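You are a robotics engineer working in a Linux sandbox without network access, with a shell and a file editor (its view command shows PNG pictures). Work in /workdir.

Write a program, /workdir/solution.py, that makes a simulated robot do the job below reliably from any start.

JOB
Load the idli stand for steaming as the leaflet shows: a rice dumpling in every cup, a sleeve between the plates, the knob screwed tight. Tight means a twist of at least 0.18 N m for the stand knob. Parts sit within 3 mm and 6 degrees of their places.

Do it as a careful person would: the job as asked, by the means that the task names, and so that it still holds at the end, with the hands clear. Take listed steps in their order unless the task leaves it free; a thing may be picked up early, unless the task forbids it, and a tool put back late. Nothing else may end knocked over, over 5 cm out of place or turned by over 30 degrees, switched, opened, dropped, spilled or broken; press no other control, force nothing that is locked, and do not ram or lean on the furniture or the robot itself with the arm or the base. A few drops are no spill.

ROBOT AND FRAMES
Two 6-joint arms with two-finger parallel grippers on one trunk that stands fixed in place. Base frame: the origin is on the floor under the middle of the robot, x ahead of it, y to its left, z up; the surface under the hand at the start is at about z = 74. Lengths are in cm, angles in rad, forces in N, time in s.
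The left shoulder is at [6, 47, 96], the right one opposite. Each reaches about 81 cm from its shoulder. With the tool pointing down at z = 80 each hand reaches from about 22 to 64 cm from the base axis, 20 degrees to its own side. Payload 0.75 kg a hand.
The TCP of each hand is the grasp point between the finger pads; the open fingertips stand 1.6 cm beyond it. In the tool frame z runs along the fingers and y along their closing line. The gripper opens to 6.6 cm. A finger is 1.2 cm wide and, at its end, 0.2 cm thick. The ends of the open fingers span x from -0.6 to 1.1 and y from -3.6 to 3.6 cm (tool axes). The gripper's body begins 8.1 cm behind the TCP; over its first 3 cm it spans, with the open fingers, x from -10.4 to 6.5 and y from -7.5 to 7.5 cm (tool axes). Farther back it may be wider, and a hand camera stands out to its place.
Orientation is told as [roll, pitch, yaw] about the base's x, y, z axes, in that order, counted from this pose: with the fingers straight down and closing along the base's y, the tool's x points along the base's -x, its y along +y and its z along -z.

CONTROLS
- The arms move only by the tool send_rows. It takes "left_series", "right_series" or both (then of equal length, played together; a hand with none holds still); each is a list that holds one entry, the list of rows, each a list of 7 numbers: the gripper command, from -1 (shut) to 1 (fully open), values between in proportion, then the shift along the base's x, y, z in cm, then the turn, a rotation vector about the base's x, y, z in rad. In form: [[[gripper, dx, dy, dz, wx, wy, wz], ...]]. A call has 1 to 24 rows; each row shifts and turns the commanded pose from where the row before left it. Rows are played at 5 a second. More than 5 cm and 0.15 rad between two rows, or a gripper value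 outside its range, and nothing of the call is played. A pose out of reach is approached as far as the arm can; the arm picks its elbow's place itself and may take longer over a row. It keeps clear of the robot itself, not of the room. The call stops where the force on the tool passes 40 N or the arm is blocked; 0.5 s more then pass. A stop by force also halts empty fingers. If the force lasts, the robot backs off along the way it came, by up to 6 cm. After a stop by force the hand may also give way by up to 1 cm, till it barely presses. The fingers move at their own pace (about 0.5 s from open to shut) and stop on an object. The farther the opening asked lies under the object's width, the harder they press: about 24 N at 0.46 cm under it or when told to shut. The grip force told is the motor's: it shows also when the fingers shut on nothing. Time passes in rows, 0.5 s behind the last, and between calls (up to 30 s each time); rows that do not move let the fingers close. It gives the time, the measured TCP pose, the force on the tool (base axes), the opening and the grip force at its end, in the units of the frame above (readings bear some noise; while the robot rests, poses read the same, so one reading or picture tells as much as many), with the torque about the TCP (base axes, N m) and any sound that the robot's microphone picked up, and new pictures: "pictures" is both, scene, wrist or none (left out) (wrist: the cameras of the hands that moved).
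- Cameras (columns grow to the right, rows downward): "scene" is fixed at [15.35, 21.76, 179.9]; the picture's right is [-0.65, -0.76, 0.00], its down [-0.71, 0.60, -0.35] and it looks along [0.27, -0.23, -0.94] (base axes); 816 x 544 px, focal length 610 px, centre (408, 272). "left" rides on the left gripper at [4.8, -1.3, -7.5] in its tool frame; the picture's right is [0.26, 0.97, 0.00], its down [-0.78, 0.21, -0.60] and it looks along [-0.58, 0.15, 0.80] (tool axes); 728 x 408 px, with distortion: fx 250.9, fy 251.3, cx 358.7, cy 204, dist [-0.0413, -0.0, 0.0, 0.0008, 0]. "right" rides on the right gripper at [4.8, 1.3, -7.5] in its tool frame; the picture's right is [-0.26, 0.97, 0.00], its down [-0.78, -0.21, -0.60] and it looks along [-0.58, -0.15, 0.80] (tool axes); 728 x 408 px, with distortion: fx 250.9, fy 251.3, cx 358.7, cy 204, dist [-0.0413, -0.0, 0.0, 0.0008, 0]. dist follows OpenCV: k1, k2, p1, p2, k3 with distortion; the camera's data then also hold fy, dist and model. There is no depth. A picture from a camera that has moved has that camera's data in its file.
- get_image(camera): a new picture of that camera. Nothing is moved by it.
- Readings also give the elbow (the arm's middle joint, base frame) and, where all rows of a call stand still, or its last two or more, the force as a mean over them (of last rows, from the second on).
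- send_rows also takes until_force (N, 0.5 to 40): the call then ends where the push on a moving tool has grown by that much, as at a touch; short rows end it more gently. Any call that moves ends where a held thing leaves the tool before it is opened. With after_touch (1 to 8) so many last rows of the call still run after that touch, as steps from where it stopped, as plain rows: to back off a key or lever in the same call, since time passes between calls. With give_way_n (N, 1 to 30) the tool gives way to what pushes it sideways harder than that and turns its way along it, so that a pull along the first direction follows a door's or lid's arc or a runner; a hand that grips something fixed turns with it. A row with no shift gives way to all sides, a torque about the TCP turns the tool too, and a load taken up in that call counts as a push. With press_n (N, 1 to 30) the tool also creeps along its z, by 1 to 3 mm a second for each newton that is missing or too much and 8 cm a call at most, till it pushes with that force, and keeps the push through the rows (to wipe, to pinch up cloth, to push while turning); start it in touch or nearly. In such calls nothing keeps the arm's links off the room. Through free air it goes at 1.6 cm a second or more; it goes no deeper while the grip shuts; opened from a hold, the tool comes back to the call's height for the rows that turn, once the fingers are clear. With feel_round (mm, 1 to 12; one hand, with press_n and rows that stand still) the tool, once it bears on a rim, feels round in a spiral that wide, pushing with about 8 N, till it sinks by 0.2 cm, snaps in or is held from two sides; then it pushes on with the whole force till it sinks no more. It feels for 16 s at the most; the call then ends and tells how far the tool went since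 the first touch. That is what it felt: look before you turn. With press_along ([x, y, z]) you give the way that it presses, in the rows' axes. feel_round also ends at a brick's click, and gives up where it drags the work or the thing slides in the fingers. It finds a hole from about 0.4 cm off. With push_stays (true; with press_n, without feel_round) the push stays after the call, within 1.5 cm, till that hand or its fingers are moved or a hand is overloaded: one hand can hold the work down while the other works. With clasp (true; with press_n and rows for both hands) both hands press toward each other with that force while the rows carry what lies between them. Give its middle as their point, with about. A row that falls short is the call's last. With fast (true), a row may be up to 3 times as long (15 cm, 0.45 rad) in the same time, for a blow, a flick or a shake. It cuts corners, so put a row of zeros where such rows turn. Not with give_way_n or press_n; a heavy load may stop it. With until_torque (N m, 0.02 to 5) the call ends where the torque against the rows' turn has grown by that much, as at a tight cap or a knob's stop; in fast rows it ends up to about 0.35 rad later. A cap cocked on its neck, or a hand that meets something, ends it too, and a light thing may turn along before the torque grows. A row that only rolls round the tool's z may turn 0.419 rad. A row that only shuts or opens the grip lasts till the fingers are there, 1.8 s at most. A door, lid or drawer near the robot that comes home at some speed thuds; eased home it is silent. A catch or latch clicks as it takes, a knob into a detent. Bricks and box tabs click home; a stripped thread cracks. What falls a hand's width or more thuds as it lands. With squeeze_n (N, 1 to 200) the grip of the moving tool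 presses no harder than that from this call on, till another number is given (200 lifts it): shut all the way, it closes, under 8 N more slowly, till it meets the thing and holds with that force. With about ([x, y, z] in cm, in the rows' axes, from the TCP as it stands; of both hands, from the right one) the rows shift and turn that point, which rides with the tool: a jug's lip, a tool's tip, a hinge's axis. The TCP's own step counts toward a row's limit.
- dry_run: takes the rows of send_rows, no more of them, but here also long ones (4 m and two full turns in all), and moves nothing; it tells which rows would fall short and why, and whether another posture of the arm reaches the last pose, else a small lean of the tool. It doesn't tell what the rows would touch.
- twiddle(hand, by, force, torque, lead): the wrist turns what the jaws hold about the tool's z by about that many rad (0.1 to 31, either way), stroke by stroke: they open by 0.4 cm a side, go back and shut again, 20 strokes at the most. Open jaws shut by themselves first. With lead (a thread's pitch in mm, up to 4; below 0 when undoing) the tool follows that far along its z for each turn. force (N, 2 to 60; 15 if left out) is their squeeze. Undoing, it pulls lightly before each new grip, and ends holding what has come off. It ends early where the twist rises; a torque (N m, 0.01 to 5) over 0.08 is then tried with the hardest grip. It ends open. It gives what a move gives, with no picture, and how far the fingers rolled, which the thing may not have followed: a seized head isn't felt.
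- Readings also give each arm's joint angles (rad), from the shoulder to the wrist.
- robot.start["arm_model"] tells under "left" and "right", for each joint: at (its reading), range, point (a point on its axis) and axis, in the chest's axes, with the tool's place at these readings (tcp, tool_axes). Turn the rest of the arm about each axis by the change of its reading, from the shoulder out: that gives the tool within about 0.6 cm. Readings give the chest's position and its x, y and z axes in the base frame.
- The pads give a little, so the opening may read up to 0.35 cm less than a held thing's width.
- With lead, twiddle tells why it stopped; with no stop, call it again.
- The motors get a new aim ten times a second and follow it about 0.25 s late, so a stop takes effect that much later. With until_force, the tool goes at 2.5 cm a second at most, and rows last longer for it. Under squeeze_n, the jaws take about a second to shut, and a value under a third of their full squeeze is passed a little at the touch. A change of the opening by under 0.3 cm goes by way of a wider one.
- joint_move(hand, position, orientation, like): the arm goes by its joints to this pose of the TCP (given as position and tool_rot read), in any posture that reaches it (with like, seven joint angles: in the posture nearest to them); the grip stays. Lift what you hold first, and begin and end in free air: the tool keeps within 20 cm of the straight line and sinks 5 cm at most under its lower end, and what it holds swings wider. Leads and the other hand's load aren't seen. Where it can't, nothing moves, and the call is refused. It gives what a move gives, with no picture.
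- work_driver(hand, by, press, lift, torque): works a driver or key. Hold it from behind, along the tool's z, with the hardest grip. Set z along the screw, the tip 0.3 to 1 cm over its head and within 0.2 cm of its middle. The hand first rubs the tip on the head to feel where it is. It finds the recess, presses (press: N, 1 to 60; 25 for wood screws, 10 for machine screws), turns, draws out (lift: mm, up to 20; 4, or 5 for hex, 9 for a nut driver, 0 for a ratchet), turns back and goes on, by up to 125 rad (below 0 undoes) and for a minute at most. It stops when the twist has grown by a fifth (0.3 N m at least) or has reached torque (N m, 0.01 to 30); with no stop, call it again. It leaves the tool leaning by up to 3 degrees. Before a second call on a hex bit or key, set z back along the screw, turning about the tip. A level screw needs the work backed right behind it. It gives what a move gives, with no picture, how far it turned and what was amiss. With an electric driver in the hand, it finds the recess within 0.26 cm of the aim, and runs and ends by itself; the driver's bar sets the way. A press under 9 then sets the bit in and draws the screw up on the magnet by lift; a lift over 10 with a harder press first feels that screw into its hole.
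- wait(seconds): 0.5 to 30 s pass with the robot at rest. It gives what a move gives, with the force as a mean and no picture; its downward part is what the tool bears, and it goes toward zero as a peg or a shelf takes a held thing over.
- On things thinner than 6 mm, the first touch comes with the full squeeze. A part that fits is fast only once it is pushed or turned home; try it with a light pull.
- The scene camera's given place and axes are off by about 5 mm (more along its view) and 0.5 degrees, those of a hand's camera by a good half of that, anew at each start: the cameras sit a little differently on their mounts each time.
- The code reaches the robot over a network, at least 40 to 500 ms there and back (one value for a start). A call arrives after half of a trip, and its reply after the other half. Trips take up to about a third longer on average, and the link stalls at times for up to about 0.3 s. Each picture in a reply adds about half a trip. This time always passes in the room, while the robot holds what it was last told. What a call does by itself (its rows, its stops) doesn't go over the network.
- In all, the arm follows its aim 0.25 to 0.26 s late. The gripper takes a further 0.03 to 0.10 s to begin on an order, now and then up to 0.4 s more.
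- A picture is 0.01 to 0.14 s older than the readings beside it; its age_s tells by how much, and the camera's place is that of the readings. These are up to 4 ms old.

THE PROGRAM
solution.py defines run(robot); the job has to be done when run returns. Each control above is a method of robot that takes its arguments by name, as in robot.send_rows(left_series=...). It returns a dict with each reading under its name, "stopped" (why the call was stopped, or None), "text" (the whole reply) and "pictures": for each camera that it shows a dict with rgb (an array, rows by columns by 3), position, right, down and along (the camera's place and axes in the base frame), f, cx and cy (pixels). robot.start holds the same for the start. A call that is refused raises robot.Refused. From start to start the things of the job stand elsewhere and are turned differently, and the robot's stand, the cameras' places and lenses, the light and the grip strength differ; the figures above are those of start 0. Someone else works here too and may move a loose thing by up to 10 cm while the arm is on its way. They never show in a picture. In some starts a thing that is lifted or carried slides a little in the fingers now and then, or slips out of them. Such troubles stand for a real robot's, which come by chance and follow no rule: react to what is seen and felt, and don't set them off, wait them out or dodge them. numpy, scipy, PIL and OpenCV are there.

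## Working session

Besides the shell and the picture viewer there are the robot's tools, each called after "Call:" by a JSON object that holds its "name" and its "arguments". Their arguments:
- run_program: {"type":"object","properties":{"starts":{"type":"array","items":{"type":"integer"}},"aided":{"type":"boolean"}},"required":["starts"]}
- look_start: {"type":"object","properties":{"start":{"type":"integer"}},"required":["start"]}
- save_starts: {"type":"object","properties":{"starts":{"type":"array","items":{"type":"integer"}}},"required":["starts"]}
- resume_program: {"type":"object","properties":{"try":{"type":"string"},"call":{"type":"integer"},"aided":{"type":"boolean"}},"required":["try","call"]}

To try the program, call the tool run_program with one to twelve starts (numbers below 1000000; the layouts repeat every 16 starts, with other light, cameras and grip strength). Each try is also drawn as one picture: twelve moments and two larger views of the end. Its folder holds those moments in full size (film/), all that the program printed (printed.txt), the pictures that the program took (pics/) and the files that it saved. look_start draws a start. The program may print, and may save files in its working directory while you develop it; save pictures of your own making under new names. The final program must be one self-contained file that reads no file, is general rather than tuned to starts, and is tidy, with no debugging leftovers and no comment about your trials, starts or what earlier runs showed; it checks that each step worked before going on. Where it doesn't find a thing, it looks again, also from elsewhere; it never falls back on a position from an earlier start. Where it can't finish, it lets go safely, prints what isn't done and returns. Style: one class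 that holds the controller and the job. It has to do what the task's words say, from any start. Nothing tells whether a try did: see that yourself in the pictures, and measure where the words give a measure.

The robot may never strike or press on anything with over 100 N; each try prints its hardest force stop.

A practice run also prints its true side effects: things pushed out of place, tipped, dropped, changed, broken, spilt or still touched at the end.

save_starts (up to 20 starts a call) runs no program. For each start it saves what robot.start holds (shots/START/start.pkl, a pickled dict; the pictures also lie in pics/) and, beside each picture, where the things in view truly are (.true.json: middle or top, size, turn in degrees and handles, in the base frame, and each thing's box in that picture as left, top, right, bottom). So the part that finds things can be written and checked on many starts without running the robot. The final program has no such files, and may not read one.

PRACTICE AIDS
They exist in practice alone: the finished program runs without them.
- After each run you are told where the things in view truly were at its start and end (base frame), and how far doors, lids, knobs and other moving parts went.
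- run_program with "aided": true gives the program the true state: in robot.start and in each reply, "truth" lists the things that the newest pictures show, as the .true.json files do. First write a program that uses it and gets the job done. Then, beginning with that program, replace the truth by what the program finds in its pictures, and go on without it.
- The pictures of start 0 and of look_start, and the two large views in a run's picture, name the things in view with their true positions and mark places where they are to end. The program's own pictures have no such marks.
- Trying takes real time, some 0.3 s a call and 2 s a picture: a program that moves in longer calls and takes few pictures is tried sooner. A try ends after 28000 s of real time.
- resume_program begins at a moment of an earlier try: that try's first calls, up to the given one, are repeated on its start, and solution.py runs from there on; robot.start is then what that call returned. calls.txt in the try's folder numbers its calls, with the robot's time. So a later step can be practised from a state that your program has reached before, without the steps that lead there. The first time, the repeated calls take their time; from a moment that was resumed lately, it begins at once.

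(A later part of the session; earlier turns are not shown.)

```bash
cd /workdir; sed -n 420,800p src/e_job.py
```

```text
                continue
            found, plate = self.locate_plate(view, 2.0), self.on_stand(PLATE)[-1]
            if found is None:
                self.trace_stand(view)
                continue
            self.update_stand(found)
            places = [(DUMPLING, cup) for cup in self.cups()]
            if self.settled == len(self.on_stand(PLATE)):
                places.append((SLEEVE if self.settled < PLATE.count else KNOB, plate.place + HUB_TOP * UP))
            for part, place in places:
                thing = all(apart(place, t.place) > 2.5 for t in seen) and self.sits(view, part, place,
                                                                                     found.place[2] - plate.place[2])
                if thing:
                    self.unstack([t for t in self.upper_load() if apart(t.place, place) < 2.5])
                    self.stack.append(thing)
                    seen.append(thing)
            doubtful = without(self.upper_load(), seen)
            if not doubtful:
                return None if self.empty_cups() or self.awaits_plate() else self.gauge_cups()
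        if doubtful is None:
            if not self.stack:
                self.forget(self.stand)
            raise RuntimeError("the stand is not where it was")
        self.unstack(doubtful)
        raise RuntimeError(f"a {doubtful[0].part.name} is not seen in its place")

    # ------------------------------------------------------------ putting parts on the rod

    def watch_plate(self, arm):
        """The level shift that brings the held plate over the rod, as the other hand sees it from two sides."""
        top, held, sides, offsets = self.rod_top(), in_hand(arm), [], []
        for view in self.views(self.other(arm), top - 0.5 * UP, 56, 14, (-35, 35, 0, -50, 50)):
            found = locate(view, PLATE, held.place, 0.9, 0.5, 0.01, held.axes, lenient=True)
            rod = found and locate_rod(hide(view, hulls_of(found)), self.stand.place, self.seat()[2] - TABLE)
            if rod:
                sides.append(heading(bearing(top - view.position) + TAU / 4)[:2])
                offsets.append(sides[-1] @ (rod.place - found.place)[:2])
                if len(sides) > 1 and np.linalg.svd(sides)[1][1] > 0.5:
                    return np.r_[np.linalg.lstsq(np.array(sides), offsets, rcond=None)[0], 0]
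        raise RuntimeError("the rod's end is not to be seen from two sides")

    def hover(self, arm, R, back=0.0):
        """Brings the held part above the rod, or so much short of it."""
        place = self.rod_top() + 2.5 * UP - back * heading(bearing(R[:, 2]))
        self.travel(arm, place - R @ arm.held.offset, R)

    def aim_plate(self, arm, R):
        """Holds a plate level and rightly turned over the rod; gives the rod's top and the attitude."""
        self.hover(arm, R)
        self.inspect(arm)
        yaw = bearing(in_hand(arm).axes[:, 0])
        R = rz(yaw + wrap(self.wanted_yaw(self.on_stand(PLATE)) - yaw, TAU / 4)) @ arm.held.turn.T
        self.carry(arm, self.rod_top() + 1.8 * UP, R, speed=5.0, within=0.2, relax=True)
        return np.r_[(in_hand(arm).place + self.watch_plate(arm))[:2], self.rod_top()[2]], R

    def aim_sleeve(self, arm, R):
        """Holds a sleeve upright over the rod; gives the rod's top and the attitude."""
        self.hover(arm, R, back=3 + self.rod_top()[2] - self.seat()[2])
        before = self.stand.place
        rise = self.find_stand(self.inspect(arm))
        if apart(before, self.stand.place) < 0.6:
            self.shift_stand(before)
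        R = rz(bearing((R @ arm.held.turn)[:, 0])) @ arm.held.turn.T
        self.carry(arm, self.rod_top() + 1.6 * UP, R, speed=5.0, within=0.2, relax=True)
        rod = locate_rod(self.inspect(arm), self.stand.place, self.seat()[2] - TABLE)
        if rod is None or apart(rod.place, self.stand.place) > 0.6:
            raise RuntimeError("the rod is not where it was")
        return rod.place + rise * UP, R

    def push_down(self, arm, R, top, depths):
        """Slides the held part down the rod to these depths below its top; False where it sticks."""
        self.carry(arm, top + 0.6 * UP, R, speed=2.0, within=0.1)
        for depth in depths:
            self.carry(arm, top - depth * UP, R, speed=1.5 if depth < 2 else 4.0, learn=False)
            if in_hand(arm).place[2] > top[2] - depth + (0.6 if depth < 1.2 else 0.9):
                return False
        return True

    def nudges(self, R):
        """The small shifts with which a part is tried on the rod, one after the other."""
        along = bearing(R[:, 2] - R[:, 0])
        return [0 * UP] + [0.16 * heading(along + deg(angle)) for angle in (0, 180, 90, -90)] + [0 * UP]

    def slide_on(self, arm, R, aim):
        """Puts the held part on the rod and down on the stack."""
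        for nudge in self.nudges(R):
            top, R = aim(arm, R)
            way = self.rod_top()[2] - self.seat()[2] + 0.1
            if self.push_down(arm, R, top + nudge, [1.0, *np.linspace(1.8, way, int(way / 3) + 2)]):
                return self.release(arm)
            self.carry(arm, top + 2.5 * UP, R, speed=4.0, learn=False)
        raise RuntimeError(f"the {arm.held.part.name} does not go on the rod")

    def grip_knob(self, arm):
        """Winds the open hand back and grips the knob on the wrist's axis, lest turning it rock the stand.
        Two pictures half a turn apart cancel the camera's own error."""
        knob, places = self.on_stand(KNOB)[0], []
        for angle in (TAU / 2 - STROKE, -STROKE):
            self.roll(arm, angle)
            found = locate(self.look(arm), KNOB, knob.place, 0.8, 0.5, lenient=True)
            places += [found.place] if found else []
        self.shift_stand(np.mean(places, axis=0) if len(places) == 2 else arm.p)
        R = attitude(bearing(-arm.R[:, 0]), 0)
        self.move(arm, grasp_point(knob, R), R, speed=2.0, within=0.07, relax=True)
        self.grip(arm, 0, squeeze_n=KNOB.squeeze)
        arm.gripped = KNOB.width
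        if abs(arm.width - KNOB.width) > 0.4:
            raise RuntimeError("the knob was not gripped well")

    # ------------------------------------------------------------ the steps of the job

    def prepare(self):
        for arm in self.arms:
            self.jump(arm, joints_for(arm, *self.rest_pose(arm)))
        self.calibrate()
        self.take_stock()
        self.ready = True

    def bring_stand(self):
        """Carries the stand by its rod to where both arms reach it."""
        arm, stand = self.left, self.seek(STAND)[0]
        self.take(arm, stand, self.best_attitude(arm, stand, [48], (-30, -40, -20, 30))[1])
        for place in (vec(SITE[0] + 1, stand.place[1], TABLE), SITE):
            R = attitude(bearing(place - arm.shoulder) - deg(30), deg(48))
            self.travel(arm, place + 3 * UP - R @ arm.held.offset, R)
            self.carry(arm, place + 3 * UP, R, within=0.6)
        self.lower(arm, SITE, R, first=2.5)
        self.loose.append(make_thing(STAND, SITE))
        self.release(arm, 3.0)
        self.review()

    def add_plate(self):
        """Holds a plate by two flats of its eight-sided hub, so that its turn in the hand stays."""
        arm, count, self.touch_ups = self.left, len(self.on_stand(PLATE)), 0
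        plate = min(self.seek(PLATE), key=lambda t: apart(t.place, arm.shoulder))
        wanted, handy = self.wanted_yaw(self.on_stand(PLATE)), bearing(self.stand.place - arm.shoulder) - deg(40)
        last = handy + wrap(wanted + TAU / 16 - handy, TAU / 8)
        first = last + bearing(plate.axes[:, 0]) - wanted - bearing(plate.place - arm.shoulder)
        turn = math.degrees(wrap(first + deg(40), TAU / 4)) - 40
        options = [self.best_attitude(arm, plate, [40], [turn + quarter]) for quarter in (0, 90, -90)]
        self.take(arm, plate, next((R for ease, R in options if ease > 1), options[0][1]))
        self.slide_on(arm, attitude(last, deg(40)), self.aim_plate)
        self.review()
        if len(self.on_stand(PLATE)) == count:
            raise RuntimeError("the plate is not seen on the stand")

    def ways_into(self, cup, tilts):
        """The easiest attitude over a cup, with its ease, for each of these tilts or, if none serves, steeper ones."""
        seat = make_thing(DUMPLING, cup + DROP * UP)
        for options in (tilts, (0, 6)):
            ways = {tilt: self.best_attitude(self.right, seat, [tilt], range(-120, 121, 10)) for tilt in options}
            if any(ease > 0 for ease, _ in ways.values()):
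                break
        return ways

    def add_dumpling(self):
        arm, cup = self.right, self.empty_cups()[0]
        leaving = self.ways_into(cup, (12, 20, 28, 36))
        if not any(ease > 0 for ease, _ in leaving.values()):
            raise RuntimeError("a cup is out of the hand's reach")
        for dumpling in sorted(self.seek(DUMPLING), key=lambda t: -t.place[0]):
            taking = {tilt: self.best_attitude(arm, dumpling, [tilt]) for tilt in leaving}
            tilt = max(leaving, key=lambda t: min(taking[t][0], leaving[t][0]) - 0.005 * t)
            if min(taking[tilt][0], leaving[tilt][0]) > 0:
                break
        else:
            return self.put_right(self.seek(DUMPLING))
        if self.unsound([dumpling]):
            return self.stand_up(dumpling)
        sound = dumpling.sound
        self.take(arm, dumpling, taking[tilt][1])
        R = leaving[tilt][1]
        self.travel(arm, cup + (DROP + 3) * UP - R @ arm.held.offset, R)
        rise = self.find_stand(self.inspect(arm))
        cup = self.cup_at(cup)
        self.carry(arm, cup + (rise + DROP) * UP, R, speed=5.0, within=0.1, relax=True)
        self.release(arm, 0.9)
        self.stack.append(make_thing(DUMPLING, cup, sound=sound))
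        if not self.empty_cups() or not dumpling_in(self.look(arm), cup + rise * UP):
            self.review()

    def grip_in_cup(self, dumpling):
        """Grips a dumpling above the rim of its cup; gives it as seen, and the attitude."""
        arm = self.right
        self.unstack([dumpling])
        R = max(self.ways_into(dumpling.place, (12, 20, 28)).values(), key=lambda way: way[0])[1]
        self.stack.append(dumpling)
        self.grip(arm, DUMPLING.width + 1.1)
        self.travel(arm, grasp_point(dumpling, R) - HOVER * R[:, 2], R)
        view = self.look(arm)
        found = locate(view, DUMPLING, dumpling.place, 0.8, 0.4, lenient=True, askew=not dumpling.sound)
        if found is None:
            rise = self.find_stand(view)
            found = make_thing(DUMPLING, dumpling.place + rise * UP)
        self.close_on(arm, found, R, higher=0.4)
        return found, R

    def centre_dumpling(self):
        """Slides a dumpling that lies off the middle of its cup to the middle."""
        arm, dumpling = self.right, self.off_centre()[0]
        shift = self.cup_at(dumpling.place) - dumpling.place
        self.touch_ups += 1
        found, R = self.grip_in_cup(dumpling)
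        across = (found.place - arm.p) @ arm.R[:, 1] * arm.R[:, 1]
        self.move(arm, arm.p + across + shift + 0.1 * UP, R, speed=2.0, within=0.07, relax=True)
        self.release(arm, 0.9)
        self.review()

    def lift_out(self):
        """Takes out a dumpling that fell into a cup, as the cup hides how it lies."""
        arm, dumpling = self.right, self.unsound(self.upper_load())[0]
        self.turnings += 1
        found, R = self.grip_in_cup(dumpling)
        self.unstack([dumpling])
        hold(arm, found)
        self.carry(arm, found.place + 3 * UP, R, speed=4.0)
        self.set_aside(arm)

    def turn_plate(self):
        """Turns the upper plate on the rod by its hub till it sits staggered."""
        arm, plate, error = self.right, self.on_stand(PLATE)[-1], self.stagger_error()
        self.touch_ups += 1
        own = bearing(plate.place - arm.shoulder)
        R = attitude(own + wrap(bearing(plate.axes[:, 0]) + TAU / 16 - own, TAU / 8), 0)
        self.grip(arm, PLATE.width + 1.2)
        self.travel(arm, grasp_point(plate, R) + HOVER * UP, R)
        self.close_on(arm, plate, R, higher=self.find_stand(self.look(arm)))
        self.move(arm, arm.p, rz(-error) @ arm.R, learn=False, relax=True)
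        self.release(arm, 1.2)
        self.review()

    def add_sleeve(self):
        arm, self.settled = self.right, len(self.on_stand(PLATE))
        R = self.fetch(SLEEVE, (42, 45, 48, 51, 54))
        R = attitude(bearing(self.stand.place - arm.shoulder) + deg(28), math.acos(-R[2, 2]))
        self.slide_on(arm, R, self.aim_sleeve)
        self.review(make_thing(SLEEVE, self.seat()))

    def add_knob(self):
        """Sets the knob on the rod from above and gives it a first turn."""
        arm, self.settled = self.right, PLATE.count
        self.fetch(KNOB, [0])
        R = attitude(bearing(self.stand.place - arm.shoulder) + deg(75), 0)
        for nudge in self.nudges(R):
            self.hover(arm, R)
            self.carry(arm, self.rod_top() + 1.2 * UP, R, speed=5.0, within=0.2, relax=True)
            top = self.find_stand(self.inspect(arm)) * UP + self.rod_top() + nudge
            if self.push_down(arm, R, top, [1.0]) and in_hand(arm).place[2] < top[2] - 0.35:
                arm.held = None
                self.stack.append(make_thing(KNOB, self.rod_top() - 0.65 * UP))
                self.roll(arm, STROKE)
                self.press(arm, 0)
                return self.release(arm, 1.0)
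            self.carry(arm, top + 2.5 * UP, R, speed=4.0, learn=False)
        raise RuntimeError("the knob does not go on the rod")

    def tighten(self):
        """Screws the knob down and tight, bearing down on it so that the stand does not turn along."""
        arm, knob = self.right, self.on_stand(KNOB)[0]
        R = attitude(bearing(self.stand.place - arm.shoulder), 0)
        self.grip(arm, KNOB.width + 1.6)
        self.travel(arm, grasp_point(knob, R) + HOVER * UP, R)
        self.find_stand(self.look(arm))
        self.move(arm, grasp_point(knob, R), R, speed=5.0, within=0.15, relax=True)
        self.grip_knob(arm)
        torques, turned = [0.0], 0.0
        while torques[-1] < TIGHT:
            if turned > 55 or sum(torque > SNUG for torque in torques) > 40:
                raise RuntimeError("the knob does not get tight")
            step, force = (0.15, 22) if max(torques[-2:]) > SNUG else (0.45, 10)
            if arm.q[5] + step > STROKE + 0.15:
                self.press(arm, 0)
                self.grip(arm, KNOB.width + 1.6)
                self.grip_knob(arm)
            self.press(arm, force)
            torques.append(self.roll(arm, arm.command[5] + step))
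            turned += step
            knob.place[2] = max(knob.place[2] - PITCH * step / TAU, self.seat()[2])
        self.press(arm, 0)
        self.release(arm, 1.2)
        self.review()
        self.tight = self.on_stand(KNOB)[0].place[2] < self.seat()[2] + 0.35
        if not self.tight:
            raise RuntimeError("the knob has not come down on the plate")

    # ------------------------------------------------------------ the job

    def next_step(self):
        """The leaflet's next step, judged by what is on the stand; None when all is done."""
        if not self.ready:
            return self.prepare
        if not self.placed():
            return self.bring_stand
        if self.awaits_plate():
            return self.add_plate
        if self.unsound(self.upper_load()):
            return self.lift_out
        if self.empty_cups():
            return self.add_dumpling
        if self.off_centre():
            return self.centre_dumpling
        if self.on_stand(KNOB):
            return None if self.tight else self.tighten
        if abs(self.stagger_error()) > deg(2.5 if self.touch_ups < 10 else 5):
            return self.turn_plate
        return self.add_sleeve if len(self.on_stand(PLATE)) < PLATE.count else self.add_knob

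    def free(self, arm):
        """Brings a hand that met with trouble into free air, and puts down what it holds."""
        self.call("wait", seconds=0.5)
        arm.snags += 1
        if arm.held and (arm.width < 0.78 * arm.gripped or arm.snags > 3):
            self.lost.append(in_hand(arm))
            arm.held = None
        arm.load *= bool(arm.held)
        if arm.held:
            at = in_hand(arm).place
            on_rod = self.stand and apart(at, self.stand.place) < 1.5
            way = max(TABLE + ROD_TOP + 1.5 - at[2] if on_rod else 0, 1.5) * UP
        else:
            self.grip(arm, max(arm.opening, min(arm.gripped + 1.5, OPEN)))
            way = -HOVER * arm.R[:, 2] * (self.gaps(arm, [arm.q])[0] < 3 or arm.p[2] < 85)
        if arm.adrift:
            count = int(norm(way)) + 1
            self.send(arm, [np.r_[way / count, 0, 0, 0]] * count)
            self.jump(arm, arm.q)
        elif norm(way):
            ends = [p for p in (arm.p + way, arm.p + 2 * UP) if joints_for(arm, p, arm.R) is not None]
            if ends:
                self.move(arm, ends[0], arm.R, speed=5.0, learn=False)
        if arm.held:
            self.set_aside(arm)

    def recover(self):
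        """After trouble: frees the hands, and looks anew at the table and the stand."""
        for arm in self.arms:
            self.free(arm)
        self.take_stock()
        if self.placed():
            self.review()
        while self.lost:
            thing = self.lost.pop()
            self.last_places[thing.part.name] = thing.place
            if self.missing(thing.part):
                self.search(thing.place, fallen=True)

    def attempt(self, step, *arguments):
        """Does a step; False if it met with trouble."""
        try:
            step(*arguments)
        except (RuntimeError, self.robot.Refused) as trouble:
            print(f"Trouble: {trouble}.")
            return False
        return True

    def work(self):
        """Does step after step, till all is done or nothing more has come on the stand for long."""
        step, most, idle, since = self.next_step(), 0, 0, self.clock
        while step and idle < 24 and self.clock - since < PATIENCE:
            step, idle = self.next_step() if self.attempt(step) else self.recover, idle + 1
            if len(self.stack) > most:
                most, idle, since = len(self.stack), 0, self.clock
        for arm in self.arms:
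            if any(self.attempt(self.free, arm) for _ in range(3)):
                self.attempt(self.park, arm)
        self.report()

    def report(self):
        counts = {part.name: part.count - len(self.on_stand(part)) for part in (PLATE, DUMPLING, SLEEVE, KNOB)}
        undone = [f"{name}s still to be put on: {count}" for name, count in counts.items() if count]
        cups = [cup for plate in self.on_stand(PLATE) for cup in cups_of(plate)]
        if any(min(norm(t.place - cup) for cup in cups) > 0.3 for t in self.on_stand(DUMPLING)):
            undone.append("a dumpling lies off the middle of its cup")
        if not all(t.sound for t in self.on_stand(DUMPLING)):
            undone.append("a dumpling may lie tilted")
        if not self.tight:
            undone.append("the knob is not screwed tight")
        print(f"Not done: {'; '.join(undone)}." if undone else "Done: the stand is loaded and its knob is tight.")
```

```bash
cd /workdir; cat src/c_arm.py src/d_ctl.py src/z_run.py
```

```text
# ---------------------------------------------------------------- the arms

def make_arm(start, name):
    """An arm's model. error holds its six joint offsets and its camera's shift and turn."""
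    model, picture = start["arm_model"][name], start["pictures"][name]
    arm = Record(name=name, sign=1 if name == "left" else -1, side=MIRROR if name == "left" else EYE,
                 shoulder=np.round(start["chest position"], 1) + model["point"][1],
                 limits=np.delete(model["range"], 2, 0).T, error=np.zeros(12),
                 sliding=np.zeros(6), bias=np.zeros(6), load=0.0, opening=OPEN, held=None, gripped=0.0,
                 snags=0, barred=[], adrift=True)
    read(arm, start)
    arm.command = arm.q
    arm.lens_place, arm.lens_axes = arm.R.T @ (picture["position"] - arm.p), camera_axes(picture) @ arm.R
    arm.lens_shift, arm.lens_doubt = measure_mount(make_view(picture, arm.lens_place, arm.lens_axes))
    return arm


def measure_mount(view):
    """How far a hand's camera sits off its told place, by its view of the fingers, and how surely."""
    places, scores, step = scan(view, finger_outline, np.zeros(3), EYE, 0.9, 0.9)
    best = max((fit(view, finger_outline, np.zeros(3), EYE, [0.3] * 3 + [deg(0.3)] * 3, (5, 4, 3, 2, 2), start)
                for start in peaks(places, scores, 3 * step, 4)), key=lambda f: f.quality)
    if best.quality < 0.6:
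        return np.zeros(3), 0.3
    return best.axes.T @ (view.position - best.place) - view.position, 0.06


def read(arm, reply):
    roll, pitch, yaw = reply[arm.name + "_tool_rot"]
    told = np.delete(reply[arm.name + "_joint angles"], 2)
    finer = inverse(arm, vec(*reply[arm.name + "_position"]), rz(yaw) @ ry(pitch) @ rot([roll, 0, 0]) @ DOWN)
    set_joints(arm, finer if finer is not None and np.abs(finer - told).max() < 0.01 else told)
    arm.width = reply[arm.name + "_grip_width"]


def set_joints(arm, q):
    arm.q = q
    arm.p, arm.R = forward(arm, q + arm.error[:6])


def camera_pose(arm, q, error):
    p, R = forward(arm, q + error[:6])
    return p + R @ (arm.lens_place + arm.lens_shift + error[6:9]), arm.lens_axes @ (R @ rot(error[9:])).T


def joints_for(arm, p, R):
    """The joint readings at which the tool truly has this pose; None if that is awkward."""
    q = inverse(arm, p, R)
    if q is None:
        return None
    q = q - arm.error[:6]
    inside = (q > arm.limits[0] + 0.1).all() and (q < arm.limits[1] - [0.1, 0, 0.1, 0.1, 0.1, 0.1]).all()
    return q if inside and q[2] > ELBOW_BEND + 0.3 and q[4] > 0.15 else None


def droop(arm, q):
    """How far the joints' aims must lie beyond q to hold the arm and its load there."""
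    table = levers(q)
    return (table * SAG).sum(1) + arm.load * YIELD * (table @ [UPPER_ARM, FOREARM, HAND])


def grasp_point(thing, R):
    """Where the tool stands when it holds a thing with this attitude: near the fingers' ends,
    and at their very ends where the hand lies flat to reach far."""
    pinch = vec(0.3, 0, 0.4 if thing.part is STAND else 0.9)
    if R[2, 2] < -0.995:
        pinch = vec(0, 0, 0.7)
    elif R[2, 2] > -math.cos(deg(54.5)):
        pinch = vec(0.1, 0, 1.75)
    return middle_of(thing) - R @ pinch


def jaws_for(part):
    """The opening with which the fingers go round a part."""
    return min(part.width + 2.0, 5.3)


def in_hand(arm):
    """The held thing where it is now."""
    return Record(part=arm.held.part, place=arm.p + arm.R @ arm.held.offset, axes=arm.R @ arm.held.turn)


def hold(arm, thing):
    """Notes how a thing sits in the hand."""
    arm.held = Record(part=thing.part, offset=arm.R.T @ (thing.place - arm.p), turn=arm.R.T @ thing.axes)
    arm.load, arm.snags = thing.part.weight, 0


def righting(part, axis):
    """The tool's tilt that sets a part with this axis (in the tool's frame) most upright, and the lean left."""
    tilt = wrap(math.atan2(-axis[0], -axis[2]), TAU / 2 if part is SLEEVE else TAU)
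    possible = float(np.clip(tilt, deg(-40), deg(54)))
    return possible, abs(tilt - possible)


def finger_hulls(arm):
    """Convex bodies around the two fingers, for masking them in pictures."""
    blade = [(-0.4, 0, 1.6), (0.95, 0, 1.6), (-0.4, 0.25, 1.6), (0.95, 0.25, 1.6),
             (1.65, 0, -2.1), (1.65, 1.8, -2.1), (-1.3, 0, -3.8), (-1.3, 2.0, -3.8)]
    root = [(x, y, z) for x, z in ((1.6, -2.1), (2.55, -3.5), (2.6, -5.0), (-1.3, -3.8), (-2.0, -8), (2.0, -8))
            for y in (0, 2.5)]
    return [arm.p + ((np.array(body) + [0, arm.width / 2, 0]) * [1, s, 1]) @ arm.R.T
            for body in (blade, root) for s in (1, -1)]


def arm_balls(arm, q, opening=None):
    """Balls (x, y, z, radius) that fill the hand, the forearm and what the hand holds."""
    half = (opening or arm.width) / 2
    finger = [(-0.1, 0.15, 1.35, 0.25), (0.6, 0.15, 1.35, 0.25), (-0.2, 0.35, 0.2, 0.45), (0.7, 0.35, 0.2, 0.45),
              (-0.3, 0.65, -1.2, 0.7), (0.8, 0.65, -1.2, 0.7), (-0.5, 0.9, -2.6, 0.9), (1.2, 0.9, -2.6, 0.9),
              (-1.0, 1.1, -4.5, 1.2), (2.0, 1.1, -4.3, 1.2)]
    balls = [(x, s * (half + y), z, r) for x, y, z, r in finger for s in (1, -1)]
    balls += [(0, y, -8.3, 1.9) for y in (-6, -4, -2, 0, 2, 4, 6)] + [(0, 0, -z, 3.2) for z in (11.5, 14, 17, 20)]
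    balls += [(5.4, -1.3 * arm.sign, -7.8, 1.3), (3.2, -arm.sign, -8.4, 0.8), (-4.5, 0, -12.3, 0.8)]
    balls += [(x, y, -11.5, 1.8) for x in (-7.3, -9.0) for y in (-1, 1)]
    balls = np.array(balls, float)
    if arm.held:
        load = arm.held.part.balls.copy()
        load[:, :3] = arm.held.offset + load[:, :3] @ arm.held.turn.T
        balls = np.vstack([balls, load])
    p, R = forward(arm, q + arm.error[:6])
    balls[:, :3] = p + balls[:, :3] @ R.T
    back = arm.side @ links(q + arm.error[:6])[2][:, 2]
    return np.vstack([balls, [np.r_[p - HAND * R[:, 2] - d * back, 3.2] for d in range(4, 31, 4)]])


def gap_to_posts(balls, posts):
    """The least gap between balls and upright posts (x, y, radius, top, rounding)."""
    out = np.linalg.norm(balls[:, None, :2] - posts[:, :2], axis=2) - posts[:, 2]
    over = balls[:, 2:3] - posts[:, 3]
    gaps = np.hypot(np.maximum(out, 0), np.maximum(over, 0)) + np.minimum(np.maximum(out, over), 0)
    return float((gaps - posts[:, 4] - balls[:, 3:]).min(initial=99))


def gap_to_balls(balls, others):
    return float((np.linalg.norm(balls[:, None, :3] - others[:, :3], axis=2) - balls[:, 3:] - others[:, 3]).min())


def segment(arm, start, end, jointwise=False):
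    """Closely spaced joint readings from one set to another, straight in space or in the joints."""
    (p0, R0), (p1, R1) = (forward(arm, q + arm.error[:6]) for q in (start, end))
    count = int(max(norm(p1 - p0) / 1.5, np.abs(end - start).max() / 0.08)) + 1
    shares = np.arange(1, count + 1) / count
    if jointwise or np.abs(end - start).max() < 0.05:
        return [start + (end - start) * s for s in shares]
    turn = rotvec(R1 @ R0.T)
    path = [joints_for(arm, p0 + (p1 - p0) * s, rot(turn * s) @ R0) for s in shares[:-1]] + [end]
    if any(q is None for q in path) or np.abs(np.diff([start] + path, axis=0)).max() > 0.3:
        return None
    return path


def timed(arm, path, speed):
    """The path as one point for each row, eased at both ends."""
    path = np.array([arm.q] + list(path))
    poses = [forward(arm, q) for q in path]
    times = np.cumsum([0] + [
        max(norm(p1 - p0) / speed, norm(rotvec(R1 @ R0.T)) / 0.58, np.abs(dq).max() / 0.9, 1e-6)
        for (p0, R0), (p1, R1), dq in zip(poses, poses[1:], np.diff(path, axis=0))])
    count = int(times[-1] * 5 * 1.22) + 1
    s = np.arange(1, count + 1) / count
    s = 0.55 * s + 0.45 * s * s * (3 - 2 * s)
    return list(np.array([np.interp(s * times[-1], times, column) for column in path.T]).T)


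def solve_errors(arms, marks, sightings):
    """Joint offsets and camera errors that best explain the sightings of marks of known height.

    A sighting holds a camera (an arm and its joints, or the scene camera's told pose), the
    marks' numbers, their places in the camera's frame and a weight matrix for each."""
    doubt = [np.r_[np.radians([1.5, 1, 1, 3.5, 2, 2.5]), [arm.lens_doubt] * 3, [deg(0.3)] * 3] for arm in arms]
    doubt = np.r_[doubt[0], doubt[1], 0.5, 0.5, 0.8, [deg(0.5)] * 3, np.full(2 * len(marks), 2.0)]

    def unpack(x):
        x = x * doubt
        return x[:24].reshape(2, 12), x[24:30], marks + np.c_[x[30:].reshape(-1, 2), np.zeros(len(marks))]

    def misfit(x):
        errors, scene_error, places = unpack(x)
        rows = [x]
        for s in sightings:
            if s.arm is None:
                position, axes = s.position + scene_error[:3], s.axes @ rot(scene_error[3:]).T
            else:
                position, axes = camera_pose(s.arm, s.q, errors[int(s.arm is arms[1])])
            wrong = np.einsum("nij,nj->ni", s.weights, (places[s.numbers] - position) @ axes.T - s.places)
            rows.append((wrong / (1 + (wrong ** 2).sum(1, keepdims=True) / 9) ** 0.35).ravel())
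        return np.concatenate(rows)

    return unpack(least_squares(misfit, np.zeros(len(doubt)), max_nfev=10).x)


def marks_of(thing):
    """The points by which a plate or a dumpling serves for calibration."""
    if thing.part is PLATE:
        return thing.place + (np.array(cup_places()) + DECK * UP) @ thing.axes.T
    return thing.place[None] + DUMPLING_MIDDLE * UP


def sight(view, things, pivot):
    """Finds known things in the picture of a camera that may be turned by degrees about pivot."""
    def together(eye):
        pieces = [(t, *t.part.outline(t.axes.T @ (eye + pivot - t.place))) for t in things]
        return join(*[(p @ t.axes.T + t.place - pivot, d @ t.axes.T) for t, p, d in pieces])

    points, pixels, normals = trace(view, together, pivot, EYE)
    use = np.flatnonzero(visible(view, pixels))
    if len(use) < 60:
        return {}
    use = use[::len(use) // 150 + 1]
    turns = np.array([rot(w) for w in deg(1) * np.mgrid[-7:8, -7:8, -7:8].reshape(3, -1).T])
    scores = edge_score(view, project(view, pivot + points[use] @ turns.transpose(0, 2, 1)), normals[use], 3.0)
    whole = max((fit(view, together, pivot, turns[i], [0.8] * 3 + [0.04] * 3, (9, 7, 5, 4, 3, 2, 2))
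                 for i in np.argsort(-scores)[:6]), key=lambda f: f.quality)
    found = {}
    for number, t in enumerate(things):
        place = whole.place + whole.axes @ (t.place - pivot)
        f = refine(view, t.part, place, place, [1, 1, 1] + [0.03 * (t.part is PLATE)] * 3, whole.axes @ t.axes)
        if f.sure and f.seen > 0.6:
            found[number] = f
    return found


def make_sighting(view, found, first_mark, arm=None):
    numbers, places, weights = [], [], []
    for number, f in found.items():
        for k, mark in enumerate(marks_of(f)):
            local = view.axes @ (mark - view.position)
            by_size = local * 0.5 * norm(local) / (view.focal[0] * f.part.radius)
            cov = view.axes @ f.cov[:3, :3] @ view.axes.T + np.outer(by_size, by_size) + 0.06 ** 2 * EYE
            numbers.append(first_mark[number] + k)
            places.append(local)
            weights.append(np.linalg.cholesky(np.linalg.inv(cov)).T)
    return Record(arm=arm, q=arm and arm.q, position=view.position, axes=view.axes,
                  numbers=numbers, places=np.array(places), weights=np.array(weights))


class IdliLoader:
    """The controller of both arms, and the job."""

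    def __init__(self, robot):
        self.robot = robot
        self.arms = self.left, self.right = make_arm(robot.start, "left"), make_arm(robot.start, "right")
        self.clock, self.scene_error = robot.start["time"], np.zeros(6)
        self.loose = []  # the stand and the parts that lie about, as last seen
        self.misses = []  # things whose places proved wrong
        self.lost = []  # parts that slipped or were missed, where that happened
        self.last_places = {}  # for each kind of part, where one was lost last
        self.stack = []  # the parts on the stand, in their order
        self.settled = 0  # how many plates were found rightly turned
        self.touch_ups = 0  # how often the upper plate or a dumpling on it was set right
        self.turnings = 0  # how often a dumpling was handled to stand it on its foot
        self.ready = self.tight = False

    # ------------------------------------------------------------ moving

    def call(self, control, **arguments):
        reply = getattr(self.robot, control)(**arguments)
        for arm in self.arms:
            read(arm, reply)
        self.clock = reply["time"]
        return reply

    def other(self, arm):
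        return self.arms[arm is self.arms[0]]

    def send(self, arm, steps, **options):
        """Plays steps (a shift and a turn each); gives the last reply."""
        rows = [[2 * arm.opening / OPEN - 1, *map(float, step)] for step in steps]
        for first in range(0, len(rows), 24):
            reply = self.call("send_rows", **{arm.name + "_series": [rows[first:first + 24]]}, **options)
            if reply["stopped"]:
                break
        return reply

    def play(self, arm, path, speed, learn=True, relax=False):
        """Follows a path of joint readings, aiming past friction and sag. True unless it was stopped."""
        before, previous, aims = arm.q, arm.q, []
        for q in timed(arm, path, speed):
            arm.sliding = np.where(np.abs(q - previous) > 4e-4, np.sign(q - previous), arm.sliding)
            aims.append(q + droop(arm, q) + arm.bias + DEAD_BAND * arm.sliding)
            previous = q
        if relax:
            aims += [aims[-1]] * 2 + [aims[-1] - DEAD_BAND * arm.sliding]
        steps, (p0, R0) = [], forward(arm, arm.command)
        for aim in aims:
            p1, R1 = forward(arm, aim)
            step = np.r_[p1 - p0, rotvec(R1 @ R0.T)]
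            count = int(max(norm(step[:3]) / 4.9, norm(step[3:]) / 0.148)) + 1
            steps += [step / count] * count
            p0, R0 = p1, R1
        reply = self.send(arm, steps)
        if reply["stopped"] or "out of reach" in reply["text"]:
            arm.command, arm.sliding, arm.adrift = arm.q, np.zeros(6), True
            return False
        arm.command = aims[-1]
        if learn:
            far = np.abs(previous - before).max() > 0.1
            arm.bias = arm.bias + (0.9 if far else 0.6) * np.abs(arm.sliding) * (previous - arm.q)
        if relax:
            arm.sliding = np.zeros(6)
        return True

    def jump(self, arm, q):
        """Goes to joint readings by the robot's own way, which also makes the arm's aim known."""
        aim = q + droop(arm, q)
        p, R = forward(arm, aim)
        M = R @ DOWN
        self.call("joint_move", hand=arm.name, position=p.tolist(), like=np.insert(aim, 2, 0).tolist(),
                  orientation=[math.atan2(M[2, 1], M[2, 2]), -math.asin(M[2, 0]), bearing(M[:, 0])])
        arm.command, arm.sliding, arm.bias, arm.adrift = aim, np.zeros(6), np.zeros(6), False

    def follow(self, arm, path, speed, **options):
        if not self.play(arm, path, speed, **options):
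            raise RuntimeError(f"the {arm.name} arm was stopped")
        if arm.held and arm.width < 0.78 * arm.gripped:
            raise RuntimeError(f"the {arm.held.part.name} slipped out of the fingers")

    def move(self, arm, p, R, speed=8.0, within=None, tries=4, **options):
        """Goes straight to a pose nearby and, with within, corrects till it is that near."""
        goal = joints_for(arm, p, R)
        if goal is None:
            raise RuntimeError("a pose is out of reach")
        for _ in range(tries):
            self.follow(arm, segment(arm, arm.q, goal) or segment(arm, arm.q, goal, jointwise=True), speed, **options)
            if within is None or norm(arm.p - p) < within:
                break

    def posts(self, but=None):
        return np.array(FURNITURE + [post for t in self.loose + self.stack if t is not but for post in posts_of(t)])

    def gaps(self, arm, path):
        """For each set of joint readings, how far the arm stays from the parts and the other arm."""
        posts, others = self.posts(), arm_balls(self.other(arm), self.other(arm).q)
        return np.array([min(gap_to_posts(b, posts), gap_to_balls(b, others) - 1.5)
                         for b in (arm_balls(arm, q) for q in path)])

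    def route(self, arm, p, R):
        """The lowest clear way to a pose: straight, or up, across and down. None if there is none."""
        goal = joints_for(arm, p, R)
        if goal is None or self.gaps(arm, [goal])[0] < -0.2:
            return None
        ends, wanted = [(arm.p, arm.R), (p, R)], self.gaps(arm, [arm.q, goal])
        swerves = [np.zeros(3)] + [d * heading(k * TAU / 8) for d in (5, 10) for k in range(8)]
        detours = itertools.product(swerves, np.arange(max(arm.p[2], p[2]), 112, 2.5))
        best, least = None, -0.5
        for detour in [None, *detours]:
            corners = [arm.q, goal]
            if detour:
                corners[1:1] = [self.above(arm, at + detour[0], axes, detour[1]) for at, axes in ends]
            if any(q is None for q in corners):
                continue
            path = []
            for start, end in zip(corners, corners[1:]):
                straight = segment(arm, start, end) if arm.held or np.abs(end - start).max() < 0.6 else None
                path += straight or segment(arm, start, end, jointwise=True)
            places = np.array([forward(arm, q + arm.error[:6])[0] for q in path])
            needed = np.min([gap - 0.2 + 0.25 * np.linalg.norm(places - end[0], axis=1)
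                             for gap, end in zip(wanted, ends)], axis=0).clip(max=2.0)
            spare = (self.gaps(arm, path) - needed).min()
            if spare >= 0:
                return path
            if spare > least:
                best, least = path, spare
        return best

    def above(self, arm, p, R, height):
        """Joint readings for a pose raised to a height, drawn in as far as the reach demands."""
        inward = heading(bearing(arm.shoulder - p))
        options = (joints_for(arm, vec(p[0], p[1], height) + d * inward, R) for d in range(0, 9))
        return next((q for q in options if q is not None), None)

    def travel(self, arm, p, R):
        path = self.route(arm, p, R)
        if path is None:
            raise RuntimeError(f"the {arm.name} arm finds no clear way")
        self.follow(arm, path, 13.0 if arm.held else 19.0)

    def rest_pose(self, arm):
        yaw = -arm.sign * deg(55)
        return arm.shoulder + 27 * heading(yaw) + 5 * UP, attitude(yaw, 0)

    def park(self, arm):
        if norm(arm.p - self.rest_pose(arm)[0]) > 3:
            self.travel(arm, *self.rest_pose(arm))

    def roll(self, arm, angle):
        """Turns the wrist's last joint to an angle; gives the torque on the tool about the upright."""
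        turn = forward(arm, arm.command)[1][:, 2] * (angle - arm.command[5])
        count = int(norm(turn) / 0.4) + 1
        reply = self.send(arm, [np.r_[0, 0, 0, turn / count]] * count)
        if reply["stopped"]:
            arm.command, arm.adrift = arm.q, True
            raise RuntimeError(f"the {arm.name} wrist was stopped")
        arm.command = np.r_[arm.command[:5], angle]
        return reply[arm.name + "_torque"][2]

    def press(self, arm, force):
        """Bears down where the hand is, with this force in N."""
        if arm.load != -force:
            arm.load = -force
            self.move(arm, arm.p, arm.R, learn=False, relax=True)

    def grip(self, arm, opening, **options):
        arm.opening = opening
        self.send(arm, [np.zeros(6)], **options)

    # ------------------------------------------------------------ looking

    def look(self, arm):
        """A picture of the hand's camera, with the fingers and the other hand masked."""
        picture = self.robot.get_image(camera=arm.name)["pictures"][arm.name]
        R = camera_axes(picture).T @ arm.lens_axes
        q = inverse(arm, picture["position"] - R @ arm.lens_place, R)
        if q is not None and np.abs(q - arm.q).max() < 0.05:
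            set_joints(arm, q)
        view, other = make_view(picture, *camera_pose(arm, arm.q, arm.error)), self.other(arm)
        return hide(view, finger_hulls(arm) + ball_hulls(arm_balls(other, other.q)[20:39]))

    def overview(self):
        picture = self.robot.get_image(camera="scene")["pictures"]["scene"]
        view = make_view(picture, picture["position"] + self.scene_error[:3],
                         camera_axes(picture) @ rot(self.scene_error[3:]).T)
        return hide(view, [hull for arm in self.arms for hull in ball_hulls(arm_balls(arm, arm.q))])

    def pictures(self, arm, poses):
        """Pictures from those of these poses that the hand can get to, and at which it was never stopped."""
        for pose in poses:
            path = self.route(arm, *pose)
            if path is not None and all(np.abs(path[-1] - q).max() > 0.1 for q in arm.barred):
                arm.barred.append(path[-1])
                self.follow(arm, path, 19.0, relax=True)
                arm.barred.pop()
                yield self.look(arm)

    def views(self, arm, target, tilt, distance, turns):
        """Pictures with the tool pointing at a target from several sides, in degrees from the arm's own."""
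        attitudes = [attitude(bearing(target - arm.shoulder) + deg(turn), deg(tilt)) for turn in turns]
        return self.pictures(arm, [(target - distance * R[:, 2], R) for R in attitudes])

    def calibrate(self):
        """Finds each arm's joint offsets and each camera's error from the plates and dumplings."""
        view = self.overview()
        found = [f for f in survey(view, PLATE, BOARD) + survey(view, DUMPLING, BOARD) if f.quality > 0.62]
        things = [make_thing(f.part, (*f.place[:2], BOARD), f.axes) for f in found]
        targets = [[t.place for t in things if apart(t.place, arm.shoulder) < 60] for arm in self.arms]
        if not all(targets):
            raise RuntimeError("the plates and dumplings are not to be seen")
        first = np.cumsum([0] + [len(marks_of(t)) for t in things])
        marks = np.vstack([marks_of(t) for t in things])
        sightings = [make_sighting(view, dict(enumerate(found)), first)]
        self.loose = list(things)
        self.note_large(view, [STAND])
        sides = ((0, 5, 18), (-45, 38, 15), (-65, 8, 16), (65, 8, 16),
                 (45, 38, 15), (0, 30, 15), (-30, 20, 17), (30, 20, 17))
        for arm, places in zip(self.arms, targets):
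            target, count = np.mean(places, axis=0) + 2 * UP, 0
            for view in (view for turn, *pose in sides for view in self.views(arm, target, *pose, [turn])):
                seen = sight(view, things, arm.p)
                if seen:
                    sightings.append(make_sighting(view, seen, first, arm))
                    errors, self.scene_error, solved = solve_errors(self.arms, marks, sightings)
                    for each, error in zip(self.arms, errors):
                        each.error = error
                        set_joints(each, each.q)
                    for t, a, b in zip(things, first, first[1:]):
                        t.place[:2] = solved[a:b, :2].mean(0)
                    count += 1
                if count == 5:
                    break
            self.park(arm)
            if count < 3:
                raise RuntimeError(f"the {arm.name} hand's camera sees too little")


def run(robot):
    IdliLoader(robot).work()
```

```bash
cd /workdir; ls -t dev | head -20; cat dev/e6.py | head -120; cat dev/mock2.py; cat mk.sh
```

```text
reach2.py
mock2.py
reach.py
m043.txt
meas.py
a.png
e6.py
mock.py
k6.py
k5.py
k4.py
k3.py
k2.pkl
k2.py
k1.py
pp.py
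g19.py
g18.py
gauge2.pkl
g17.py
def run(robot):
    r=SPY[0]=Spy(robot); x=IdliLoader(r); L,R=x.arms; VERBOSE[0]=1; CAP[0]=3200
    try:
        x.work()
        mark(x,'end')
    except Exception as e: print('END',[f.name for f in traceback.extract_tb(e.__traceback__)],repr(e))
    dump()
import sys; sys.path.insert(0,'/workdir/dev')
import mock,u2
for site in eval(sys.argv[1]):
    u2.SITE[:2]=site; print('SITE',site,flush=True)
    for s in eval(sys.argv[2]): mock.test(s)
#!/bin/bash
# usage: mk.sh experiment.py [state.pkl]
cd /workdir
cat src/[a-y]_*.py dev/dbg.py > solution.py
if [ -n "$2" ]; then python3 -c "import base64,sys;print('BLOB=base64.b64decode(%r)'%base64.b64encode(open('$2','rb').read()))" >> solution.py; fi
cat $1 >> solution.py
python3 -c "import solution"
```

```bash
cd /workdir; ls runs | tail -8; ls runs/043* | head -30; cat dev/lg.sh
```

```text
043_start2016
043_start2017
043_start2018
043_start2019
043_start2020
043_start2021
043_start2022
043_start2023
runs/043_start2012:
calls.txt
film
film.png
pics
printed.txt
solution.py

runs/043_start2013:
calls.txt
film
film.png
pics
printed.txt
solution.py

runs/043_start2014:
calls.txt
film
film.png
pics
printed.txt
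solution.py

runs/043_start2015:
calls.txt
film
film.png
pics
printed.txt
#!/bin/bash
grep -v "^T " runs/$1/log.txt | sed 's/array(//g; s/, \[0., 0., 1.\])//g; s/spacer //g; s/; the commanded pose.*//; s/  */ /g' | cut -c1-${2:-260}
```

```bash
cd /workdir; for s in 2012 2020; do echo == $s; cat runs/043_start$s/printed.txt; done; ls -d runs/*start110 runs/*start116; grep -n "dumpling_in\|sits" runs/040_start110/log.txt 2>/dev/null | head -5; cat dev/dbg.py | head -150
```

```text
== 2012
Trouble: the stand slipped out of the fingers.
Trouble: the stand slipped out of the fingers.
Trouble: the right arm was stopped.
Trouble: the right arm was stopped.
Not done: plates still to be put on: 2; dumplings still to be put on: 9; sleeves still to be put on: 2; knobs still to be put on: 1; the knob is not screwed tight.
== 2020
Trouble: the sleeve is not where it was.
Trouble: the dumpling was not gripped well.
Trouble: the dumpling was not gripped well.
Trouble: a dumpling is not seen in its place.
Trouble: a dumpling is not seen in its place.
Trouble: the dumpling was not gripped well.
Trouble: the dumpling was not gripped well.
Trouble: a dumpling is not seen in its place.
Done: the stand is loaded and its knob is tight.
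runs/040_start110
runs/040_start116


import pickle, traceback, time, os, zlib, base64
np.set_printoptions(precision=2,suppress=True,linewidth=200)
import builtins
def print(*a,**k):
    with open('log.txt','a') as f: builtins.print(*a,file=f,**k)
    if a and str(a[0]).startswith(('Trouble','END','Not done','Done')): builtins.print('#%d'%SPY[0].n,*a,**k)
class Spy:
    def __init__(s,robot,n=0): s.r=robot; s.start=robot.start; s.Refused=robot.Refused; s.truth=robot.start.get('truth'); s.n=n; s.t=0; s.last=robot.start; s.tt={}
    def __getattr__(s,name):
        def f(**k):
            if s.t>CAP[0]: raise TimeoutError('cap')
            o=getattr(s.r,name)(**k); s.n+=1; s.t=o.get('time',s.t)
            if 'left_position' in o: s.last=o
            if 'truth' in o: s.truth=o['truth']
            extra=[l for l in o['text'].split('\n') if not l.startswith(('time','left_','right_','chest','taken','left joints allow','right joints allow','truth','stops so far'))]
            if o.get('stopped') or extra: print('  #%d %s'%(s.n,name),o.get('stopped'),extra)
            for t in s.truth or []:
                c=t['centre']
                if t['name'] in('idli plate','idli stand') and apart(c,SITE)<2.5 and c[2]<87.6:
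                    key=(t['name'],round(c[2])); old=s.tt.get(key)
                    if old and (abs(wrap(t['yaw']-old[2],360))>=2 or apart(c,old)>=0.2): print('   SHIFT #%d'%s.n,key,old,'->',(*c[:2],t['yaw']),[f.name for f in traceback.extract_stack() if f.name not in('f','send','call','play','follow','move','run')][-3:]); old=None
                    if not old: s.tt[key]=(*c[:2],t['yaw'])
            P=[t for t in s.truth or [] if t['name']=='idli plate' and apart(t['centre'],SITE)<4 and 87<t['centre'][2]<87.8]
            for t in P and s.truth or []:
                if 'dumpl' in t['name'] and abs(t['centre'][2]-87.7)<.25 and apart(t['centre'],P[0]['centre'])<5.3:
                    rel=rz(-deg(P[0]['yaw']-45))@(vec(*t['centre'])-P[0]['centre']); k=round(bearing(rel)/(TAU/4))%4; e=(rel-4.5*heading(k*TAU/4))[:2]; old=s.tt.get(('d',k))
                    if old is None or norm(e-old)>.15:
                        s.tt['d',k]=e
                        if old is not None: print('   DMOVE #%d'%s.n,k,old,'->',e,[f.name for f in traceback.extract_stack() if f.name not in('f','send','call','play','follow','move','run')][-3:])
            if o.get('stopped') and 'left the tool' in o['stopped']: print('   SLIP',s.t,o['left_position'],o['right_position'])
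            if TRACE[0] and name!='get_image':
                a,w=TRACE[0]; print('      #%d t=%.1f'%(s.n,s.t),o[a+'_position'],'w',o[a+'_grip_width'],o[a+'_finger_force'],'F',o[a+'_ft_force'],[(*t['centre'],t['yaw'],t['tilt']) for t in s.truth or [] if any(x in t['name'] for x in w) and apart(t['centre'],o[a+'_position'])<7])
            return o
        return f
CAP=[1350]; TRACE=[None]; SPY=[None]; VIEWS={}; FITS=[]; VERBOSE=[True]
def tr(job,name,near=None): return [(*t['centre'],t['yaw'],t['tilt']) for t in job.robot.truth or [] if name in t['name'] and (near is None or apart(t['centre'],near)<9)]
_mv=make_view
def make_view(picture,position,axes):
    v=_mv(picture,position,axes); v.n=SPY[0].n if SPY[0] else 0
    VIEWS[v.n]=(dict({k:picture[k] for k in picture if k!='rgb'},png=cv2.imencode('.png',picture['rgb'])[1]),position,axes); return v
def _log(view,name,guess,f,extra=()):
    FITS.append((view.n,name,guess,f and (f.place,f.axes,f.quality,f.seen),np.packbits(view.hidden),extra))
    if VERBOSE[0]: print('    #%d %s'%(view.n,name),guess,f and ('d',(f.place-guess).round(2).tolist(),'q %.2f seen %.2f'%(f.quality,f.seen),np.degrees(rotvec(f.axes)).round(1).tolist()))
_loc=locate
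def locate(view,part,guess,*a,**k):
    f=_loc(view,part,guess,*a,**k); _log(view,part.name,guess.copy(),f,(a,k)); return f
_rod=locate_rod
def locate_rod(view,foot,low):
    f=_rod(view,foot,low)
    if f: f.axes,f.seen=EYE,0
    _log(view,'rod',foot+ROD_TOP*UP,f,low); return f
def _wrap(name,show):
    g=getattr(IdliLoader,name)
    def f(self,*a,**k):
        r=g(self,*a,**k)
        if VERBOSE[0]: show(self,r,*a,**k)
        return r
    setattr(IdliLoader,name,f)
def _mvshow(s,r,arm,p,R,**k):
    if k.get('speed',8)<=5 and VERBOSE[0]>1: print('    #%d move'%s.robot.n,arm.name[0],p,'err',arm.p-p,np.degrees(rotvec(arm.R@R.T)).round(1),'F',s.robot.last[arm.name+'_ft_force'],'w',arm.width)
_wrap('move',_mvshow)
def _off(s,arm):
    st=tr(s,'idli stand'); return [vec(*t[:2])-st[0][:2] for t in tr(s,arm.held.part.name,SITE) if t[2]>90 and st and t[2]<97 and (arm.held.part is not PLATE or t[2]>91)]
_pd=IdliLoader.push_down
def push_down(s,arm,R,top,depths):
    c=s.carry; log=[]
    def carry(arm,place,R,**k):
        c(arm,place,R,**k); log.append('%.1f:%s%s'%(place[2]-top[2],(in_hand(arm).place-place).round(2),_off(s,arm) if len(log)<2 else ''))
    s.carry=carry
    try: r=_pd(s,arm,R,top,depths)
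    finally: del s.carry; print('   PUSH #%d'%s.robot.n,arm.held and arm.held.part.name,*log)
    print('   PUSHED',r); return r
IdliLoader.push_down=push_down
_wrap('roll',lambda s,r,arm,a,**k:print('   roll #%d %.2f'%(s.robot.n,arm.q[5]),arm.p,'M',s.robot.last['right_torque'][2],'F',s.robot.last['right_ft_force'],r,tr(s,'knob'),tr(s,'idli stand')))
_wrap('take',lambda s,r,arm,t,R:print('   took t=%.1f'%s.robot.t,t.part.name,t.place,'yaw %.0f tilt %.0f'%(np.degrees(bearing(R[:,2])),np.degrees(math.acos(-R[2,2]))),'w',arm.width,tr(s,t.part.name,t.place)))
_wrap('search',lambda s,r,spot,fallen=0:print('   searched #%d t=%.0f'%(s.robot.n,s.robot.t),spot,fallen,[(t.part.name,t.place,t.axes[:,2]) for t in s.loose if t.part in (SLEEVE,KNOB) or s.on_plate(t)],'missing',[s.missing(p) for p in PARTS.values()]))
_wrap('set_aside',lambda s,r,arm:print('   set aside #%d'%s.robot.n,s.loose[-1].part.name,s.loose[-1].place,tr(s,s.loose[-1].part.name,s.loose[-1].place)))
def _toff(s):
    P=[t for t in tr(s,'idli plate',SITE) if abs(t[2]-1.6-s.on_stand(PLATE)[-1].place[2])<1]; out=[]
    for t in s.upper_load():
        if t.part is not DUMPLING: continue
        e=(t.place-s.cup_at(t.place))[:2].round(2).tolist(); T=[d for d in tr(s,'dumpl',t.place) if apart(d,t.place)<2 and P and abs(d[2]-P[0][2]-.3)<.7]
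        if T:
            cs=[vec(*P[0][:3])+4.5*heading(deg(P[0][3]-45+90*k)) for k in range(4)]; c=min(cs,key=lambda c:apart(c,T[0])); out.append((e,(T[0][:2]-c[:2]).round(2).tolist(),T[0][4],t.sound))
        else: out.append((e,None))
    return out
_wrap('gauge_cups',lambda s,r:print('   gauged #%d'%s.robot.n,_toff(s)))
_dp=dumpling_pose
def dumpling_pose(views,middle):
    r=_dp(views,middle); print('   pose #%d'%SPY[0].n,len(views),middle,r and (r.place,r.axes[:,2],r.sound),tr(Record(robot=SPY[0]),'dumpl',None) and [t for t in tr(Record(robot=SPY[0]),'dumpl') if apart(t,middle)<2]); return r
_wrap('grip_knob',lambda s,r,arm:print('   gripknob #%d'%s.robot.n,arm.p,s.stand.place,tr(s,'knob'),tr(s,'idli stand')))
PARTS={p.name:p for p in (STAND,PLATE,DUMPLING,SLEEVE,KNOB)}
def _enc(t): return t and dict(vars(t),part=t.part.name)
def _dec(t): return t and Record(**{'sound':True,**t,'part':PARTS[t['part']]})
def state(x):
    return pickle.dumps(dict(n=x.robot.n,arms=[dict(vars(a),held=_enc(a.held)) for a in x.arms],scene_error=x.scene_error,tight=x.tight,settled=x.settled,touch_ups=x.touch_ups,turnings=x.turnings,ready=x.ready,**{k:[_enc(t) for t in getattr(x,k)] for k in ('loose','stack','misses','lost')}))
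def restore(robot,blob):
    d=pickle.loads(blob); x=object.__new__(IdliLoader); x.robot=SPY[0]=Spy(robot,d['n']); x.scene_error=d['scene_error']; x.tight=d.get('tight',False); x.settled=d.get('settled',0); x.touch_ups=d.get('touch_ups',0); x.turnings=d.get('turnings',0); x.ready=d.get('ready',True); x.clock=robot.start['time']; x.last_places={}
    x.arms=x.left,x.right=tuple(Record(**{'snags':0,'barred':[],**a,'held':_dec(a['held'])}) for a in d['arms'])
    for k in ('loose','stack','misses','lost'): setattr(x,k,[_dec(t) for t in d.get(k,[])])
    return x
def mark(x,label):
    print('== #%d t=%.0f %s'%(x.robot.n,x.robot.t,label)); open('state_%d.pkl'%x.robot.n,'wb').write(state(x))
def dump(): pickle.dump((VIEWS,FITS),open('fits.pkl','wb'))

def tall(x): return [(t['name'].split()[-1][:5],*t['centre'],t['yaw'],t['tilt']) for t in x.robot.truth or [] if apart(t['centre'],SITE)<9]
def _step(name):
    g=getattr(IdliLoader,name)
    def f(self):
        mark(self,name)
        try: g(self)
        finally: print('T',tall(self))
    f.__name__=name; setattr(IdliLoader,name,f)
for _n in 'bring_stand add_plate add_dumpling centre_dumpling lift_out turn_plate add_sleeve add_knob tighten recover'.split():
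    if hasattr(IdliLoader,_n): _step(_n)
```

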